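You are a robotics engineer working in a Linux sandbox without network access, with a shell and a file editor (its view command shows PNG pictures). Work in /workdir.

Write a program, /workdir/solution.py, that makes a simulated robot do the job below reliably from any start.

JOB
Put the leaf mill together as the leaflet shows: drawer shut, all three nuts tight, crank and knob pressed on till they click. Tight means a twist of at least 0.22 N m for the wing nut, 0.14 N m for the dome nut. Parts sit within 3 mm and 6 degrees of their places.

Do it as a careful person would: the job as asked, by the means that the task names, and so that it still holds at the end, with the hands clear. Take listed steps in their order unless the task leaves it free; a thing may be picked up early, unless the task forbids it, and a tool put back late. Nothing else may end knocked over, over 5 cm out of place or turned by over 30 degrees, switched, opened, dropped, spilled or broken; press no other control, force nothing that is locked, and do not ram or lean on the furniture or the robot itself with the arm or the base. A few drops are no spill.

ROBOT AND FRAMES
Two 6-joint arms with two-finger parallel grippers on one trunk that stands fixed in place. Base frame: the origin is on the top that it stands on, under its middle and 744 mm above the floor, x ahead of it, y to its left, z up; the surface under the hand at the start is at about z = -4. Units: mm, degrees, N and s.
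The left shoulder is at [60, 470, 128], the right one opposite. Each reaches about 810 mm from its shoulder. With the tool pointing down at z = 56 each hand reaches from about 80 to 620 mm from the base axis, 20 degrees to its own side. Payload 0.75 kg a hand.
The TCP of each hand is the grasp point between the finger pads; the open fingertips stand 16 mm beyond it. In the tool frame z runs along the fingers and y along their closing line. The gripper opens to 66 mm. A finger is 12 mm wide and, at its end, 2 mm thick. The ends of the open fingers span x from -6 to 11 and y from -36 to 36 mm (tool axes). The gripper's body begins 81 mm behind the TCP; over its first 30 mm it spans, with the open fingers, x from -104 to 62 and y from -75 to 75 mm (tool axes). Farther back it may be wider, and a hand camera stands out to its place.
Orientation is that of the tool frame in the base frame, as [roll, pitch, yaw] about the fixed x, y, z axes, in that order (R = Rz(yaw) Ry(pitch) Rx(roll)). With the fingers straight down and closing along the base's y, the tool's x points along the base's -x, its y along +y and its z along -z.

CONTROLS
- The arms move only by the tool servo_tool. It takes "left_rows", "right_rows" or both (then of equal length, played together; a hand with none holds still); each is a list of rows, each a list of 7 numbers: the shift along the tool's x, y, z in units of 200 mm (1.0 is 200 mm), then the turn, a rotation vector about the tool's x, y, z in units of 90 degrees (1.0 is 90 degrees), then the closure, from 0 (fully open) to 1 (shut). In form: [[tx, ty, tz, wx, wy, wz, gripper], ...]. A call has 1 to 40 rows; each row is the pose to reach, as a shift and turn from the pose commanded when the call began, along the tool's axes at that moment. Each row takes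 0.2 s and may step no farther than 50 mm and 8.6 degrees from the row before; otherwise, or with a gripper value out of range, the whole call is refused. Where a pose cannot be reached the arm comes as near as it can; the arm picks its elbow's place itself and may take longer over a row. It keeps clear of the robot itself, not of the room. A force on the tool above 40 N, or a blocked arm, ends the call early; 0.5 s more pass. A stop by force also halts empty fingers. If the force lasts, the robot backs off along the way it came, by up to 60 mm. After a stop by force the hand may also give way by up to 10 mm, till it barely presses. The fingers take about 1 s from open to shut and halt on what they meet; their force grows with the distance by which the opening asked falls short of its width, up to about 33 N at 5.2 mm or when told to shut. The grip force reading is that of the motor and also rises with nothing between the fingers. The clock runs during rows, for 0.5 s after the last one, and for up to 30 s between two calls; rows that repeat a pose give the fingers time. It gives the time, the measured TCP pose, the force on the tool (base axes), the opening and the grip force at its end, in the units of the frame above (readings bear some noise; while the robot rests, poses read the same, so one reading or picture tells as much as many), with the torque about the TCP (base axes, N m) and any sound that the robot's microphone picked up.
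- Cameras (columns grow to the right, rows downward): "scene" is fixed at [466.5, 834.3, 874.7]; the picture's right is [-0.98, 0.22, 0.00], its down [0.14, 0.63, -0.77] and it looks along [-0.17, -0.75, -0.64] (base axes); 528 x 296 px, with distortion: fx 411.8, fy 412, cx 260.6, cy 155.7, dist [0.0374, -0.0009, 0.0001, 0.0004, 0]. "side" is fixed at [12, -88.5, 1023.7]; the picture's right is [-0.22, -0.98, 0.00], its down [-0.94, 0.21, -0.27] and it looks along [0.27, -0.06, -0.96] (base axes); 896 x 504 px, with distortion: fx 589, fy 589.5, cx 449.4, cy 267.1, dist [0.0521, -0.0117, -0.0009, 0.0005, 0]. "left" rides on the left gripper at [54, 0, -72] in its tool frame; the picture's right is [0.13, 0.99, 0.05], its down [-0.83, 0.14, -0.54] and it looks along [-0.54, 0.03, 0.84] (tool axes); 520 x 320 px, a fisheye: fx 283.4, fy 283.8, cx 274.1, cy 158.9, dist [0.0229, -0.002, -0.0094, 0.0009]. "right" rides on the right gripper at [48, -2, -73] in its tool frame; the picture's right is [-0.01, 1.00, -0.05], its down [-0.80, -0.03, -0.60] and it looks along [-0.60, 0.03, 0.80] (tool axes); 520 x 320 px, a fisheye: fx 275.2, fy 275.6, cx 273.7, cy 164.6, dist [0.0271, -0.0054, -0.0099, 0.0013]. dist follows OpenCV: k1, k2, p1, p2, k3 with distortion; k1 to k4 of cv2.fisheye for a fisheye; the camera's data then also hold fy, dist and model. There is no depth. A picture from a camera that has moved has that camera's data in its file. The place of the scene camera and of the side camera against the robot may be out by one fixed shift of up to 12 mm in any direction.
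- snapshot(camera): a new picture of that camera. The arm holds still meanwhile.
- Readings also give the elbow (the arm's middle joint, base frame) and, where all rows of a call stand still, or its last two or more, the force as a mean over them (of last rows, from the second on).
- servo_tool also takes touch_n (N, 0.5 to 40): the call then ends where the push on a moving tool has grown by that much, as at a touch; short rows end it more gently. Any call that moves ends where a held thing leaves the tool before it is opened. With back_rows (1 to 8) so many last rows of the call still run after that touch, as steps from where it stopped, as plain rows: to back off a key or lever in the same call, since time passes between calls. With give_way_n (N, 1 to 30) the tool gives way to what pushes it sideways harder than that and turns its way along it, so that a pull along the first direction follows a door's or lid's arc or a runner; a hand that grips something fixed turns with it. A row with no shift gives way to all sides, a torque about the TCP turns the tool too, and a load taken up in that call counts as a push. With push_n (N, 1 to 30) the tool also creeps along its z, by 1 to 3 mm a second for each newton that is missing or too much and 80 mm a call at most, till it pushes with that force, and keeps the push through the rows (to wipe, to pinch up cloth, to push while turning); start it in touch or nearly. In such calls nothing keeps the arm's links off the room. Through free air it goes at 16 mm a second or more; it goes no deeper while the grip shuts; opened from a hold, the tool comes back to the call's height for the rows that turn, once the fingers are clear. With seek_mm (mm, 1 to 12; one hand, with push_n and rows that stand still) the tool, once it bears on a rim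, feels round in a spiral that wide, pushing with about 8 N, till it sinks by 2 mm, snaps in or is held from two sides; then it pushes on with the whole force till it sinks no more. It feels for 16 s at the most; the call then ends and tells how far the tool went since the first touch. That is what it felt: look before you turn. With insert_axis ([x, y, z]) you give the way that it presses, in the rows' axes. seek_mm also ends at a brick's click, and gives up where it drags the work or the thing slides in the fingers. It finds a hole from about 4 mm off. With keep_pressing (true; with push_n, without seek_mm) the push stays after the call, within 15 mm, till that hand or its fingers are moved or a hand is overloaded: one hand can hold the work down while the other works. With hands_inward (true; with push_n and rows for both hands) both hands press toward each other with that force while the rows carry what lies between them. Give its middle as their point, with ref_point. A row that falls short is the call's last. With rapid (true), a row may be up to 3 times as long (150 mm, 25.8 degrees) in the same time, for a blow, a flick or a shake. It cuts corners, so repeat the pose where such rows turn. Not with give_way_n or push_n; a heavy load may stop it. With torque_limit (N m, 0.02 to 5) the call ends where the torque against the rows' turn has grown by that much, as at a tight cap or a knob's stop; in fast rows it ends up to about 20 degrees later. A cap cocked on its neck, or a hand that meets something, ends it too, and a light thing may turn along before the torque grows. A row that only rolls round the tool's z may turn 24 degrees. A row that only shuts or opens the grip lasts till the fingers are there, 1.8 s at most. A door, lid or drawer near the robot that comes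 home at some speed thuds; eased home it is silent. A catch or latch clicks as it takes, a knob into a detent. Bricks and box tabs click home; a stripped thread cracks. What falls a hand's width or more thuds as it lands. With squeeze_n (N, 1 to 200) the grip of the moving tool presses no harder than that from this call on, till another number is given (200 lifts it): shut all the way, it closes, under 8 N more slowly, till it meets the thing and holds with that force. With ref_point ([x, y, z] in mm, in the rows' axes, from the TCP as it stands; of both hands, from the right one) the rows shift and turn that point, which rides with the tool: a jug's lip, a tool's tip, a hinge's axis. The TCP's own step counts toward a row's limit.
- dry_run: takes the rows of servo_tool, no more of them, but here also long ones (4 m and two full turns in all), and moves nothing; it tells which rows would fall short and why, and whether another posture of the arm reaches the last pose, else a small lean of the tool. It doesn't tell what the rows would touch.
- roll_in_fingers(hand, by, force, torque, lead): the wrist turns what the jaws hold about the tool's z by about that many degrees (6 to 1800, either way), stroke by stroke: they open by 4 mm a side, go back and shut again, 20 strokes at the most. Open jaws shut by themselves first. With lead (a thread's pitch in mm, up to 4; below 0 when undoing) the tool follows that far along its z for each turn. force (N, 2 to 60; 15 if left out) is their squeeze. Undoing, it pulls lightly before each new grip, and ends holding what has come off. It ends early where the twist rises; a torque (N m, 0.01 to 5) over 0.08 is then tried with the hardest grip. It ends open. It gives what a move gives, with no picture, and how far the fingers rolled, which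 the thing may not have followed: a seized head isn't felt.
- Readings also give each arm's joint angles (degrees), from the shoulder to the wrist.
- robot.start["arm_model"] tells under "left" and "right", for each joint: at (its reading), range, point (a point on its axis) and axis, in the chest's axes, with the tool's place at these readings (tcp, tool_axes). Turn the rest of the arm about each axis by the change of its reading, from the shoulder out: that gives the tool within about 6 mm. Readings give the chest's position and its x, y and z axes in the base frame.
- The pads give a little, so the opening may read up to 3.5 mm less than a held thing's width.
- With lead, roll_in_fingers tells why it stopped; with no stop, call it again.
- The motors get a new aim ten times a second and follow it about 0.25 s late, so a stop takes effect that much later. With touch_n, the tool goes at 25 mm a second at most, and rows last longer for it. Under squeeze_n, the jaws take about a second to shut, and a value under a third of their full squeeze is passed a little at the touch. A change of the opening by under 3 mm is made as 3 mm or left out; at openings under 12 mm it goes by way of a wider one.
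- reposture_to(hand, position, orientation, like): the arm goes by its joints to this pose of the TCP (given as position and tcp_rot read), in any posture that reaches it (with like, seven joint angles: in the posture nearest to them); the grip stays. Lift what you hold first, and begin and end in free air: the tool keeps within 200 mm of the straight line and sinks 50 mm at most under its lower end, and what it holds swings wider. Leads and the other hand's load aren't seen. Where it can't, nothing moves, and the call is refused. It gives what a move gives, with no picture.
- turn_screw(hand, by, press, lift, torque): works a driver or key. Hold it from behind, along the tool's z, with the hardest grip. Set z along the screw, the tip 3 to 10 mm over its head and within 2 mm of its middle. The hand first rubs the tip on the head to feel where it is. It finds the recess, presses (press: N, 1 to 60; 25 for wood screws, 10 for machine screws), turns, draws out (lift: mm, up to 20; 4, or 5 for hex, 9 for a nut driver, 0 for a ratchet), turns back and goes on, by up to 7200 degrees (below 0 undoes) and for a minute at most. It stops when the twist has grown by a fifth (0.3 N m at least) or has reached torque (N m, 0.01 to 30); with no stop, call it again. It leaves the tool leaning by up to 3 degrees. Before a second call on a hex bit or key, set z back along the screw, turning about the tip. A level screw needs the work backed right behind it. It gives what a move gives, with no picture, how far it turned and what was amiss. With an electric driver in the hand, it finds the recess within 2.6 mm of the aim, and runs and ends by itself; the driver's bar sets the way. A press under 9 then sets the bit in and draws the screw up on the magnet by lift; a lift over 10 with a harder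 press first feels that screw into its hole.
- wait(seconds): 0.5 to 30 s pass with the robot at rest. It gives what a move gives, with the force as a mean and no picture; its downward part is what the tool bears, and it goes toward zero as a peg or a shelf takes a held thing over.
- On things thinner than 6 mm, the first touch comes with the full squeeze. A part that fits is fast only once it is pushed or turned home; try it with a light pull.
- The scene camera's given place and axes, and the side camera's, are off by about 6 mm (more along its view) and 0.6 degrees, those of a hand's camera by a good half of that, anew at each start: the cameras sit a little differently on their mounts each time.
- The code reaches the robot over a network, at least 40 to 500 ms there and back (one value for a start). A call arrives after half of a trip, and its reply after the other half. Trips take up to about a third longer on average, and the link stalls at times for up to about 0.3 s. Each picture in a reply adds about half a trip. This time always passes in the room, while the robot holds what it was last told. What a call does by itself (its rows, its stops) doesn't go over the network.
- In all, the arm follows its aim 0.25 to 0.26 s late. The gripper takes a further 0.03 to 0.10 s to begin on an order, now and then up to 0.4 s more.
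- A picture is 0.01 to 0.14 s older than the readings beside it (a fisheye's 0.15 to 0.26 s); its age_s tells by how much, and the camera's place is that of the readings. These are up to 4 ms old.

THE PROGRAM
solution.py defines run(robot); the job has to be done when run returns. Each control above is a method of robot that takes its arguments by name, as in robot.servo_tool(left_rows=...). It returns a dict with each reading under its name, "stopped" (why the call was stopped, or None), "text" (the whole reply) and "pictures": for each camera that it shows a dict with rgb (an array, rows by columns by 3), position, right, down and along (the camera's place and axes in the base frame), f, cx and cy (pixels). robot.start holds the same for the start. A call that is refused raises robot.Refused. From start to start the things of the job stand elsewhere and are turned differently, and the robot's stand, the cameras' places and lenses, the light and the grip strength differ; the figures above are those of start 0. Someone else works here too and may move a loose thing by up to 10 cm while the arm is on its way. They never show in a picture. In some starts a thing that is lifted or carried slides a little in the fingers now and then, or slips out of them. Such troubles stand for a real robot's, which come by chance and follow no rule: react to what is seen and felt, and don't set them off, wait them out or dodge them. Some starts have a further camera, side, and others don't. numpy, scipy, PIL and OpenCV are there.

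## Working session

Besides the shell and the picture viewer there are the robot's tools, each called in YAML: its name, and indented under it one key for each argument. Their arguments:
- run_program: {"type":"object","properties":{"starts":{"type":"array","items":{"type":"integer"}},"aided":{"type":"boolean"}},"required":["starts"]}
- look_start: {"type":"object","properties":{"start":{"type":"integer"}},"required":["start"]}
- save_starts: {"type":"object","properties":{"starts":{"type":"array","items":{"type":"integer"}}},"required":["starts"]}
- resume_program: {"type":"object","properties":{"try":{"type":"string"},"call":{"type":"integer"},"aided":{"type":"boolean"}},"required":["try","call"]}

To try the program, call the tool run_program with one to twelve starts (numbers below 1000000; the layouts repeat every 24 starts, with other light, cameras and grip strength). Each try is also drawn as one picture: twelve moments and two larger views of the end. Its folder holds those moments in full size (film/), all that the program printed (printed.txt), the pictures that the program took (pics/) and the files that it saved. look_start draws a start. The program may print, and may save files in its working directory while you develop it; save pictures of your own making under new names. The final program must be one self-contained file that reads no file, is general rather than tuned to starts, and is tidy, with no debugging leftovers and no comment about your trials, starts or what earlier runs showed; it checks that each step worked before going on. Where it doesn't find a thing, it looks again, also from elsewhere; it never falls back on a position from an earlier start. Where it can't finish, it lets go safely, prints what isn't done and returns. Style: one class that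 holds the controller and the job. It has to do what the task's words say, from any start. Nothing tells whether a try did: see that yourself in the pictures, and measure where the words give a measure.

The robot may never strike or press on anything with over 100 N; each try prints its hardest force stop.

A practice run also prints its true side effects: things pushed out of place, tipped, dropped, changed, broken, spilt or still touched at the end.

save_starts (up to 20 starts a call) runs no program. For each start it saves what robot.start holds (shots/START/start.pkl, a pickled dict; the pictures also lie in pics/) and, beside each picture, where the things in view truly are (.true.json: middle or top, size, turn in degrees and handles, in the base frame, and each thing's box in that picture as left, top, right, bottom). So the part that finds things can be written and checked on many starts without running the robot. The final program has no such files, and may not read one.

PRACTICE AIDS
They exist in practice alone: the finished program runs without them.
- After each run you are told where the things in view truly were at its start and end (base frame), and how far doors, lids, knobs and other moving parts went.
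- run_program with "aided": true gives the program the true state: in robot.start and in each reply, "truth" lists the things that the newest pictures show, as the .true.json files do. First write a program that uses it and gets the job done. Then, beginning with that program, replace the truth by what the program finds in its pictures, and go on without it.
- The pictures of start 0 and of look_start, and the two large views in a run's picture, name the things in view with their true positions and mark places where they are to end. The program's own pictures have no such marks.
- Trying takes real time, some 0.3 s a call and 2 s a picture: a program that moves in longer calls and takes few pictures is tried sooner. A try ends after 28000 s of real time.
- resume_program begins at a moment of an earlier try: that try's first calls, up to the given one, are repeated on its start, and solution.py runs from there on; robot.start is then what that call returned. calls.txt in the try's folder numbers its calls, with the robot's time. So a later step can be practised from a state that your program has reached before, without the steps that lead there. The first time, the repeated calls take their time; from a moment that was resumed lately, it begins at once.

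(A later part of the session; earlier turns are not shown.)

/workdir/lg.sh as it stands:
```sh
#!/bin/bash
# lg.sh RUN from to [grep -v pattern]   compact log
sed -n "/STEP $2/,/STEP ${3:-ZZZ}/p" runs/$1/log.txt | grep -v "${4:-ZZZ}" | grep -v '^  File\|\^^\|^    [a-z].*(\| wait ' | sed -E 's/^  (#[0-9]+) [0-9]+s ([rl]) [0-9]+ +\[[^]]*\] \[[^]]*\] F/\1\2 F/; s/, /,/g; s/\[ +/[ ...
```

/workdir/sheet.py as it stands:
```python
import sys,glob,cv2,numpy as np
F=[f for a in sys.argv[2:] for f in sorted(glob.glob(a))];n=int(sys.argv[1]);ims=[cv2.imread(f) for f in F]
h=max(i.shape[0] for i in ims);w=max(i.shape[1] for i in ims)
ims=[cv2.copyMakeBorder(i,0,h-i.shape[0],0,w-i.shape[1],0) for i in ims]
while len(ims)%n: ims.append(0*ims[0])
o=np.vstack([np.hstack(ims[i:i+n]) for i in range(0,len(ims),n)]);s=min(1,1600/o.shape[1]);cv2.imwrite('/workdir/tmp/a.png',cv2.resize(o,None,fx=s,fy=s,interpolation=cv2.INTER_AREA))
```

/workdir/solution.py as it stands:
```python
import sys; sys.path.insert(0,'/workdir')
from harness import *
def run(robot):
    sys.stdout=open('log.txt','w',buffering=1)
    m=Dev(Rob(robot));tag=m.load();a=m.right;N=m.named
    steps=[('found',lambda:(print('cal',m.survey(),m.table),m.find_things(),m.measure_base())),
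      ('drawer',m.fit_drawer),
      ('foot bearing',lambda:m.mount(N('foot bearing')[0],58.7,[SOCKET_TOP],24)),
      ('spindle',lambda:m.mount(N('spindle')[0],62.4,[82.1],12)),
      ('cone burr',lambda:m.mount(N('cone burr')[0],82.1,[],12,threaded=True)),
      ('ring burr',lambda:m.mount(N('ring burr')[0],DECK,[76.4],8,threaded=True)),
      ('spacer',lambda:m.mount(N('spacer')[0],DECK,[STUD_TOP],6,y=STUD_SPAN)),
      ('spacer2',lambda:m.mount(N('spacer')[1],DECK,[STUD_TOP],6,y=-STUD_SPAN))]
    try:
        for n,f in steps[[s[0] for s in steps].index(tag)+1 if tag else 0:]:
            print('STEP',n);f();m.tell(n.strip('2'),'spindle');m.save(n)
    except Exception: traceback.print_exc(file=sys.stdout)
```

```bash
cd /workdir && grep '#19[5-8] \|#203' runs/020_start6/log.txt | cut -c1-200; ./lg.sh 020_start0 foot ZZZ | grep -v ' miss'; python3 sheet.py 4 'runs/020_start4/v*.png' 'runs/020_start0/v00[7-9]*.png' 'runs/020_start0/v01[0-4]*.png'
```

```text
  #195 416s r 20  [201.7, -398.7, 127.9] [179.2, 35.8, -89.6] F [0.0, -0.3, 1.9] Tz 0.06 o 63.5 0.1 
  #196 417s r 6  [203.3, -397.7, 87.3] [179.2, 35.9, -89.6] F [0.6, -0.1, 0.4] Tz 0.03 o 63.5 0.2 
  #198 419s r 11  [203.0, -398.4, 86.7] [179.3, 36.0, -89.4] F [0.5, -0.6, 1.6] Tz 0.09 o 63.5 0.0 
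  #203 432s r 14  [202.9, -398.7, 87.3] [179.2, 35.9, -89.7] F [-0.1, -0.7, 2.0] Tz 0.08 o 63.5 0.1 

STEP foot bearing
grasp foot bearing right 18.462602679968576
refit foot bearing 0.72 [0.59 0.47 0. ]
#114r F [0.4,0.6,5.7] o 16.0 32.8 
width foot bearing 16.0 16.499706921978113
grip foot bearing 0.51 [-0.5 -0.05 0. ] [0.13 0.22 -0. ]
#117r F [0.7,-0.4,1.6] o 16.0 33.3 
grip foot bearing 0.51 [0.44 -0.06 0. ] [0.04 -0.59 0. ]
#123r F [-1.9,-1.5,5.7] o 16.0 32.6   off [0.17 -0.04 2.56] [-0.03 -0.1 -0. ]
STUCK foot bearing 0
#126r F [-0.9,-0.8,3.8] o 16.0 33.0   off [0.28 -0.02 2.57] [-0.14 -0. 0.1 ]
STUCK foot bearing 1
#129r F [-3.0,-2.9,12.7] o 16.0 33.5   off [-0.14 0.45 3.56] [-0.04 -0.1 -0. ]
STUCK foot bearing 2
#131r F [-1.1,-1.4,5.1] o 16.0 32.9   off [-0.06 0.21 1.14] [0.08 -0.4 -0.01]
#132r F [-3.3,-2.7,6.6] o 16.0 33.0   off [0.07 0.44 3.21] [0.07 -0.2 -0.01]
#133r F [0.2,0.4,6.6] o 16.0 33.0   pressed 3 [-0.22 0.14 0.11]
#134r F [0.2,0.7,14.8] o 16.0 32.7   pressed 12.0 [-0.37 0.02 -0.18]
#135r F [3.5,2.8,19.6] o 16.0 33.3   pressed 24 [-0.83 -0.91 -6.02]
#136r F [1.8,0.7,4.4] o 16.0 33.0 
#137r F [-0.1,1.9,3.4] o 25.0 0.0 
TRUE foot bearing [350.0,-130.0,66.0] -85.0 0 [54.0,77.0] mill z [59.06 82.47]
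TRUE spindle [562.0,-411.0,71.0] -37.0 0 [0.0,142.0] mill z [4.07 148.66]
SAVED foot bearing call 140 324.4
STEP spindle
grasp spindle right 23.38527113643656
#141r F [-5.0,-0.8,-1.9] o 21.2 0.1 
refit peg block 0.47 [0.39 -0.13 0. ]
#146r F [2.2,0.3,3.2] o 6.4 33.1 
width spindle 6.4 6.874877884157547
grip spindle 0.33 [0.52 0.27 -0.01] [-0.4 0.13 -0. ]
#149r F [3.5,4.0,-0.1] o 6.4 32.6 
grip spindle 0.38 [0.33 -0.72 -0. ] [0.26 0.12 -0. ]
#153r F [-0.2,1.0,0.4] o 6.4 33.0   off [-0.1 -0.19 -0.27] [0.06 0.05 -0.1 ]
#154r F [-1.9,-0.3,4.0] o 6.4 32.9   off [-0.03 -0.75 1.07] [-0.03 -0.06 -0.12]
#155r F [0.5,0.3,8.1] o 6.4 32.5   pressed 3 [1.1 1.03 0.64]
#156r F [0.0,0.5,9.8] o 6.4 33.1   pressed 6.0 [0.17 -0.16 0.67]
#157r F [0.0,-0.5,16.7] o 6.4 32.7   pressed 12 [0.09 -0.43 0.06]
#158r F [2.1,3.3,2.3] o 6.4 33.3 
#159r F [0.2,-0.5,-0.7] o 15.6 0.1 
spindle 0.35 tip [-0.96 -0.48 0.44] moved [-0.96 -0.48 0.4 ]
TRUE spindle [349.0,-130.0,129.0] 58.0 0 [58.0,200.0] mill z [63.13 207.71]
SAVED spindle call 166 383.0
STEP cone burr
grasp cone burr right 18.52020883096495
#167r F [0.6,-0.4,0.2] Tz -0.08 o 32.4 0.1 
refit cone burr 0.56 [1.3 0.34 0. ]
#172r F [-0.3,0.1,0.5] o 16.6 33.1 
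width cone burr 16.6 18.267532663618624
grip cone burr 0.29 [-0.02 -0.03 -0.04] [-0.05 0.02 0. ]
#175r F [-1.0,-1.1,-2.2] o 16.6 33.4 
grip cone burr 0.38 [-0.27 -0.06 0.08] [-0. -0.41 0. ]
#181r F [3.1,1.5,0.9] o 16.6 32.8   off [0.55 -0.15 1.84] [-0.08 0.15 0.15]
#182r F [-1.6,-0.7,0.2] Tz -0.06 o 16.6 32.9   off [-0.08 0.21 -0.63] [0.02 -0.06 0. ]
#183r F [-0.8,-0.7,0.2] Tz -0.07 o 16.6 33.3 ['stopped in row 12 (right hand): the force on the tool passed its limit at 44 N (the readings are from after the stop); the   off [2.62 19.69 111.6 ] [-4.18 -5.53 -0.85]
#184r F [-0.6,-0.6,2.4] o 16.8 33.0 ['stopped in row 3 (right hand): the force on the tool passed its limit at 48 N (the readings are from after the stop); the commanded   pressed 3 [1.46 32.07 110.78]
#185r F [0.2,0.5,2.1] o 16.8 32.7 ['stopped in row 4 (right hand): the force on the tool passed its limit at 59 N (the readings are from after the stop); the commanded po  pressed 6.0 [-1. 41.17 109.54]
#186r F [-0.9,1.1,1.7] o 16.8 33.0 ['stopped in row 4 (right hand): the force on the tool passed its limit at 52 N (the readings are from after the stop); the commanded p  pressed 12 [-4.45 45.17 108.65]
#187r F [0.7,1.0,-1.2] o 16.8 33.0 
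#188r F [-0.6,0.2,-0.5] Tz -0.06 o 25.8 0.0 
#189r F [-3.6,-1.4,-2.4] Tz -0.06 o 25.8 0.0 
#192r F [1.9,3.1,1.6] o 25.8 0.1 
#195r F [1.1,0.8,1.4] o 25.8 0.1 
spindle 0.16 tip [-6.53 13.85 -0.26] moved [-5.57 14.33 -0.7 ]
TRUE spindle [345.0,-107.0,127.0] 50.0 19 [58.0,196.0] mill z [63.13 203.64]
TRUE cone burr [347.0,-120.0,90.0] 7.0 17 [72.0,108.0] mill z [77.38 114.04]
SAVED cone burr call 198 453.8
STEP ring burr
grasp ring burr right -inf
grasp ring burr left -inf
grasp ring burr left -inf
grasp ring burr left -inf
grasp ring burr left -inf
grasp ring burr left -inf
grasp ring burr left -inf
grasp ring burr left -inf
grasp ring burr left -inf
grasp ring burr left -inf
grasp ring burr left -inf
grasp ring burr left -inf
grasp ring burr left -inf
grasp ring burr left -inf
grasp ring burr left -inf
grasp ring burr left -inf
Traceback (most recent call last):
lib.Trouble: the ring burr can't be brought within reach
```

View /workdir/tmp/a.png

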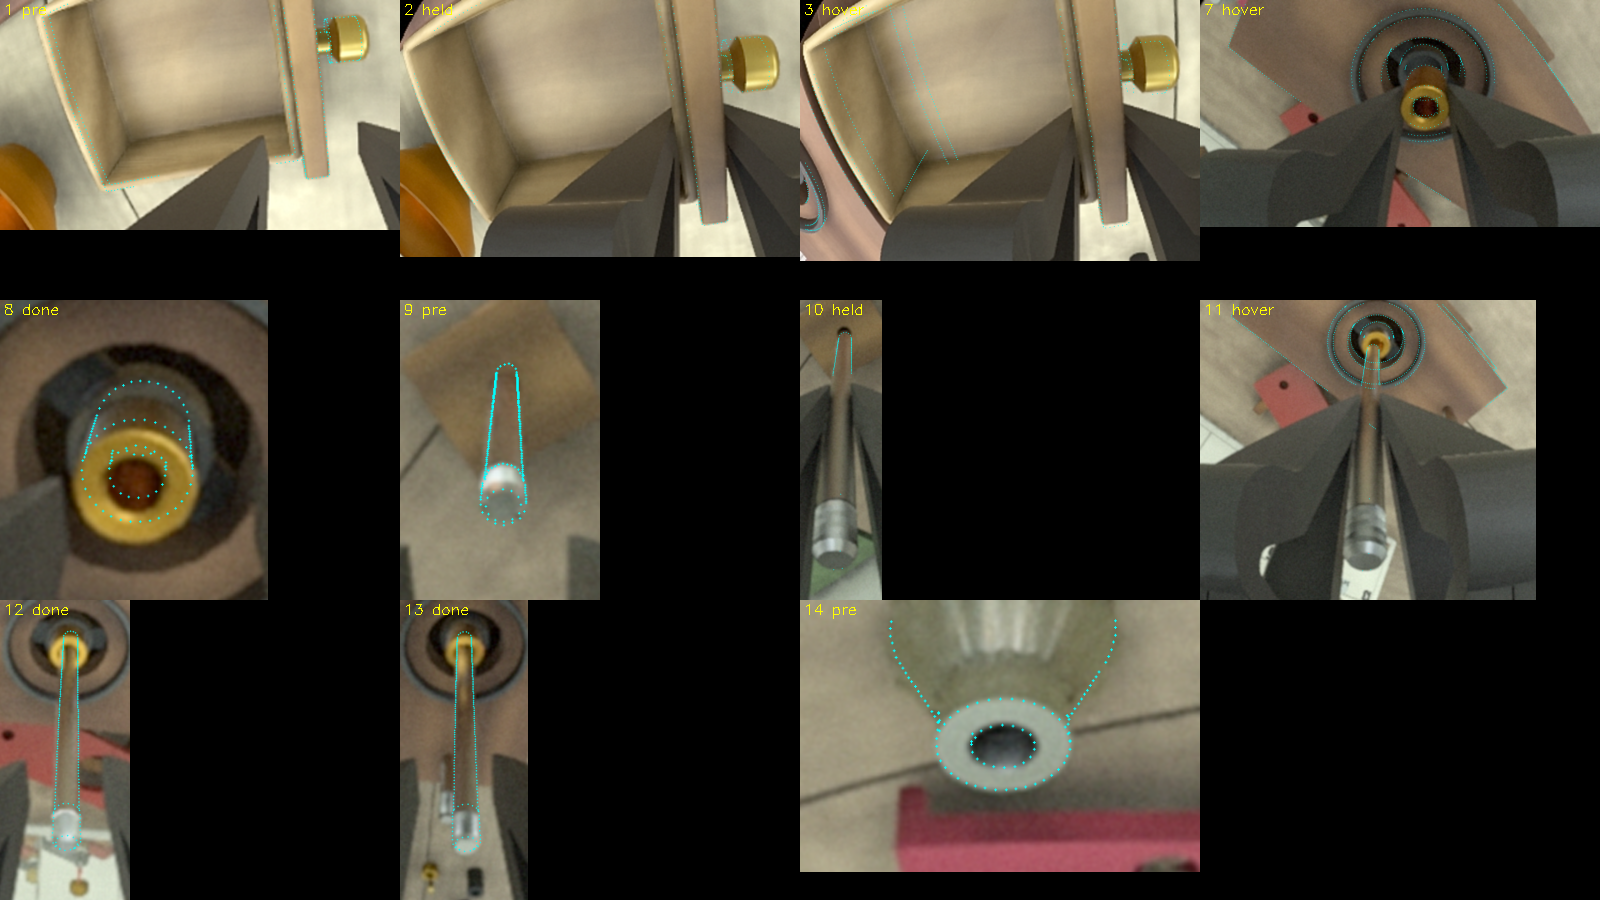

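```bash
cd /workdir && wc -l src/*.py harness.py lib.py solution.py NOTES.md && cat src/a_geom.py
```

```text
  209 src/a_geom.py
  116 src/b_calib.py
  136 src/c_shape.py
  120 src/d_fit.py
   99 src/e_parts.py
  109 src/f_find.py
  167 src/z1_move.py
   89 src/z2_see.py
  191 src/z3_job.py
   48 harness.py
   66 lib.py
   17 solution.py
   18 NOTES.md
 1385 total
"""Puts the leaf mill together as its leaflet shows."""
from types import SimpleNamespace

import cv2
import numpy as np
from scipy.fft import fft2, ifft2
from scipy.ndimage import binary_erosion
from scipy.spatial import cKDTree
from scipy.spatial.transform import Rotation

# ---------------------------------------------------------------- poses

EX, EY, EZ = np.eye(3)
CROSS = np.array([np.cross(np.eye(3), axis).ravel() for axis in np.eye(3)])


def turn(vector):
    """Rotation matrix of a rotation vector in degrees (or of many)."""
    vector = np.radians(vector)
    angle = np.sqrt((vector * vector).sum(-1))[..., None, None] + 1e-12
    cross = (vector @ CROSS).reshape(*vector.shape, 3) / angle
    return np.eye(3) + np.sin(angle) * cross + (1 - np.cos(angle)) * cross @ cross


def turn_of(matrix):
    return Rotation.from_matrix(matrix).as_rotvec(degrees=True)


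def pose(place=(0, 0, 0), axes=np.eye(3)):
    result = np.zeros((*np.broadcast_shapes(np.shape(place)[:-1], np.shape(axes)[:-2]), 4, 4))
    result[..., :3, :3], result[..., :3, 3], result[..., 3, 3] = axes, place, 1
    return result


def upright(place, yaw=0.0):
    return pose(place, turn(np.multiply.outer(yaw, EZ)))


def shifted(frame, by):
    return pose(frame[..., :3, 3] + by, frame[..., :3, :3])


def inverse(frame):
    return np.linalg.inv(frame)


def apply(frame, points):
    return np.asarray(points, float) @ frame[:3, :3].T + frame[:3, 3]


def unit(vectors):
    return vectors / (np.linalg.norm(vectors, axis=-1, keepdims=True) + 1e-12)


def length(vector):
    return np.linalg.norm(vector, axis=-1)


def heading(vector):
    return np.degrees(np.arctan2(vector[..., 1], vector[..., 0]))


def arccos(value):
    return np.degrees(np.arccos(np.clip(value, -1, 1)))


def wrapped(angle, period=360.0):
    return (angle + period / 2) % period - period / 2


def hand_axes(yaw, lean=0.0):
    """Fingers down, the camera looking towards yaw, the fingertips swung forward by lean."""
    return turn(EZ * yaw) @ turn(EY * (180.0 - lean))


def line(start, goal, step, degrees, ease=False):
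    """Poses from after start up to goal, in steps of at most so many mm and degrees."""
    shift, twist = goal[:3, 3] - start[:3, 3], turn_of(start[:3, :3].T @ goal[:3, :3])
    return [pose(start[:3, 3] + shift * share, start[:3, :3] @ turn(twist * share))
            for share in shares(max(length(shift) / step, length(twist) / degrees), ease)]


def shares(steps, ease):
    """Shares of a way, ending with 1; eased, the first and last steps are shorter."""
    sizes = np.ones(int(steps) + 1)
    if ease and steps > 0.5:
        sizes = np.r_[0.5, sizes[1:], 0.5, 0.2]
    return np.cumsum(sizes) / sizes.sum()


# ---------------------------------------------------------------- arms

SIDES = {"right": 1, "left": -1}
UPPER_ARM, FOREARM, HAND_LENGTH = np.array([59.55, 0.0, 300.0]), 300.0, 199.7
JOINT_AXES = (EZ, EY, EY, EZ, EY, EZ)
JOINT_RANGE = np.array([[-170, -100, 26, -170, 15, -170], [170, 66, 173, 170, 122, 170]])
JOINT_GIVE = np.array([0.7, 0.19, 0.23, 0.6, 0.5, 7.0])  # degrees for each N m

# Spread of an arm's unknown errors: a turn and a shift at each joint and at the camera,
# the sag of each joint under the arm's weight, and the camera's focal length in percent.
ERROR_SPREAD = np.array([
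    .2, .2, 1.5, 1, 1, 1, .1, .5, .1, .3, .3, .3, .1, .7, .1, .5, .5, .5,
    .1, .1, 2.5, .5, .5, .5, .1, 2.5, .1, .3, .3, .3, .1, .1, 2.5, .3, .3, .3,
    .4, .4, .4, 3, 3, 3, .01, .05, .1, .3, .5, .1, .2])


def shoulder(hand):
    return np.array([60.0, -470.0 * SIDES[hand], 128.0])


def tool_poses(hand, joints, errors):
    """Tool poses (n, 4, 4) at joint readings (n, 6), for an arm with these errors."""
    links = (shoulder(hand), 0 * EZ, UPPER_ARM, FOREARM * EZ, 0 * EZ, 0 * EZ)
    sag = np.zeros_like(joints)
    for _ in range(2 if errors.any() else 1):
        place, axes, chain = np.zeros((len(joints), 3)), np.eye(3), []
        for i, error in enumerate(errors[:36].reshape(6, 6)):
            place = place + axes @ (links[i] + error[3:])
            axes = axes @ turn(error[:3]) @ turn(np.outer(joints[:, i] + sag[:, i], JOINT_AXES[i]))
            chain.append((place, axes @ JOINT_AXES[i]))
        masses = (((chain[2][0] + place) / 2, 3), (place + axes @ [-12, 0, 80], 6))
        sag = errors[42:48] * np.transpose([
            sum(np.cross(mass - at, axis)[:, 2] * 0.008 for mass, last in masses if i < last)
            for i, (at, axis) in enumerate(chain)])
    return pose(place + axes[:, :, 2] * HAND_LENGTH, axes)


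def read_pose(hand, joints):
    return tool_poses(hand, np.array([joints], float), 0 * ERROR_SPREAD)[0]


def joints_at(hand, frame):
    """Joint angles at which the tool reads as frame (or many); too far off, the arm is stretched."""
    wrist = frame[..., :3, 3] - frame[..., :3, 2] * HAND_LENGTH - shoulder(hand)
    span, upper, crook = length(wrist), length(UPPER_ARM), heading(UPPER_ARM[::-2])
    lift = arccos(wrist[..., 2] / span) - crook - arccos((upper ** 2 + span ** 2 - FOREARM ** 2) / (2 * upper * span))
    elbow = 180 + crook - arccos((upper ** 2 + FOREARM ** 2 - span ** 2) / (2 * upper * FOREARM))
    rest = turn(np.multiply.outer(lift + elbow, -EY)) @ turn(np.multiply.outer(heading(wrist), -EZ)) @ frame[..., :3, :3]
    return np.stack([heading(wrist), lift, elbow, heading(rest[..., 2]), arccos(rest[..., 2, 2]),
                     heading(rest[..., 2, :2] * [-1, 1])], -1)


def joints_for(arm, goals):
    """Joint readings (n, 6) at which the calibrated tool truly stands at the goals (n, 4, 4)."""
    joints = joints_at(arm.name, np.array(goals))
    for _ in range(3):
        read = tool_poses(arm.name, joints, 0 * arm.errors) @ inverse(tool_poses(arm.name, joints, arm.errors)) @ goals
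        joints = joints_at(arm.name, read)
    return joints


def joint_torques(hand, joints, force, at):
    """The torques (N m) with which a point of the tool exerts a force."""
    points = tool_poses(hand, joints + np.eye(7, 6) * 0.01, 0 * ERROR_SPREAD)[:, :3] @ np.append(at, 1)
    return (points[:6] - points[6]) @ force / np.radians(10)


def joint_lag(joints, way):
    """Degrees by which weight and friction keep the joints from their aims, as they turn this way."""
    _, lift, elbow, roll, bend, _ = np.radians(joints)
    fore = np.sin(lift + elbow) + 0.25 * np.sin(lift + elbow + bend * np.cos(roll))
    whole = fore + 1.3 * np.sin(lift + 0.2)
    return way * [0.14, 0.1 + 0.39 * whole, 0.38, 0.15, 0.19, 0.15] - [0, 0.59 * whole, 0.42 * fore, 0, 0, 0]


def leeway(joints):
    """Degrees to the nearest end of a joint's range."""
    return np.minimum(joints - JOINT_RANGE[0], JOINT_RANGE[1] - joints).min(-1)


def joint_path(arm, start, goal, step=30.0):
    """Joint angles from after start up to goal, in steps of about so many mm at the tool."""
    tools = tool_poses(arm.name, np.linspace(start, goal, 9), 0 * ERROR_SPREAD)
    way = np.linalg.norm(np.diff(tools[:, :3, 3], axis=0), axis=1).sum()
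    angle = np.linalg.norm(turn_of(tools[:-1, :3, :3].transpose(0, 2, 1) @ tools[1:, :3, :3]), axis=1).sum()
    return [start + (goal - start) * share for share in shares(max(way / step, angle / 7.5), ease=True)]


# ---------------------------------------------------------------- cameras

def project(view, points):
    """Pixels of points of the room in a hand camera's fisheye picture."""
    local = (points - view.pose[:3, 3]) @ view.pose[:3, :3]
    off = np.hypot(local[..., 0], local[..., 1]) + 1e-9
    angle = np.arctan2(off, local[..., 2])
    k, square = view.dist, angle * angle
    bent = angle * (1 + square * (k[0] + square * (k[1] + square * (k[2] + square * k[3]))))
    return local[..., :2] * (np.where(angle < 1.3, bent, 9.0) / off)[..., None] * view.focal + view.middle


def sample(image, pixels, how=cv2.INTER_LINEAR):
    """The image's values at pixels (rows, columns, 2); zero outside."""
    return cv2.remap(image, np.ascontiguousarray(pixels, np.float32), None, how)


def table_grid(low, high, step, height):
    x, y = np.meshgrid(np.arange(low[0], high[0], step), np.arange(low[1], high[1], step))
    return np.dstack([x, y, np.full(x.shape, height)])


def masked_blur(image, mask, sigma):
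    weight = cv2.GaussianBlur(mask, (0, 0), sigma) + 1e-6
    if image.ndim == 3:
        mask, weight = mask[..., None], weight[..., None]
    return cv2.GaussianBlur(image * mask, (0, 0), sigma) / weight


def disc(radius):
    return cv2.getStructuringElement(cv2.MORPH_ELLIPSE, (2 * radius + 1,) * 2)
```

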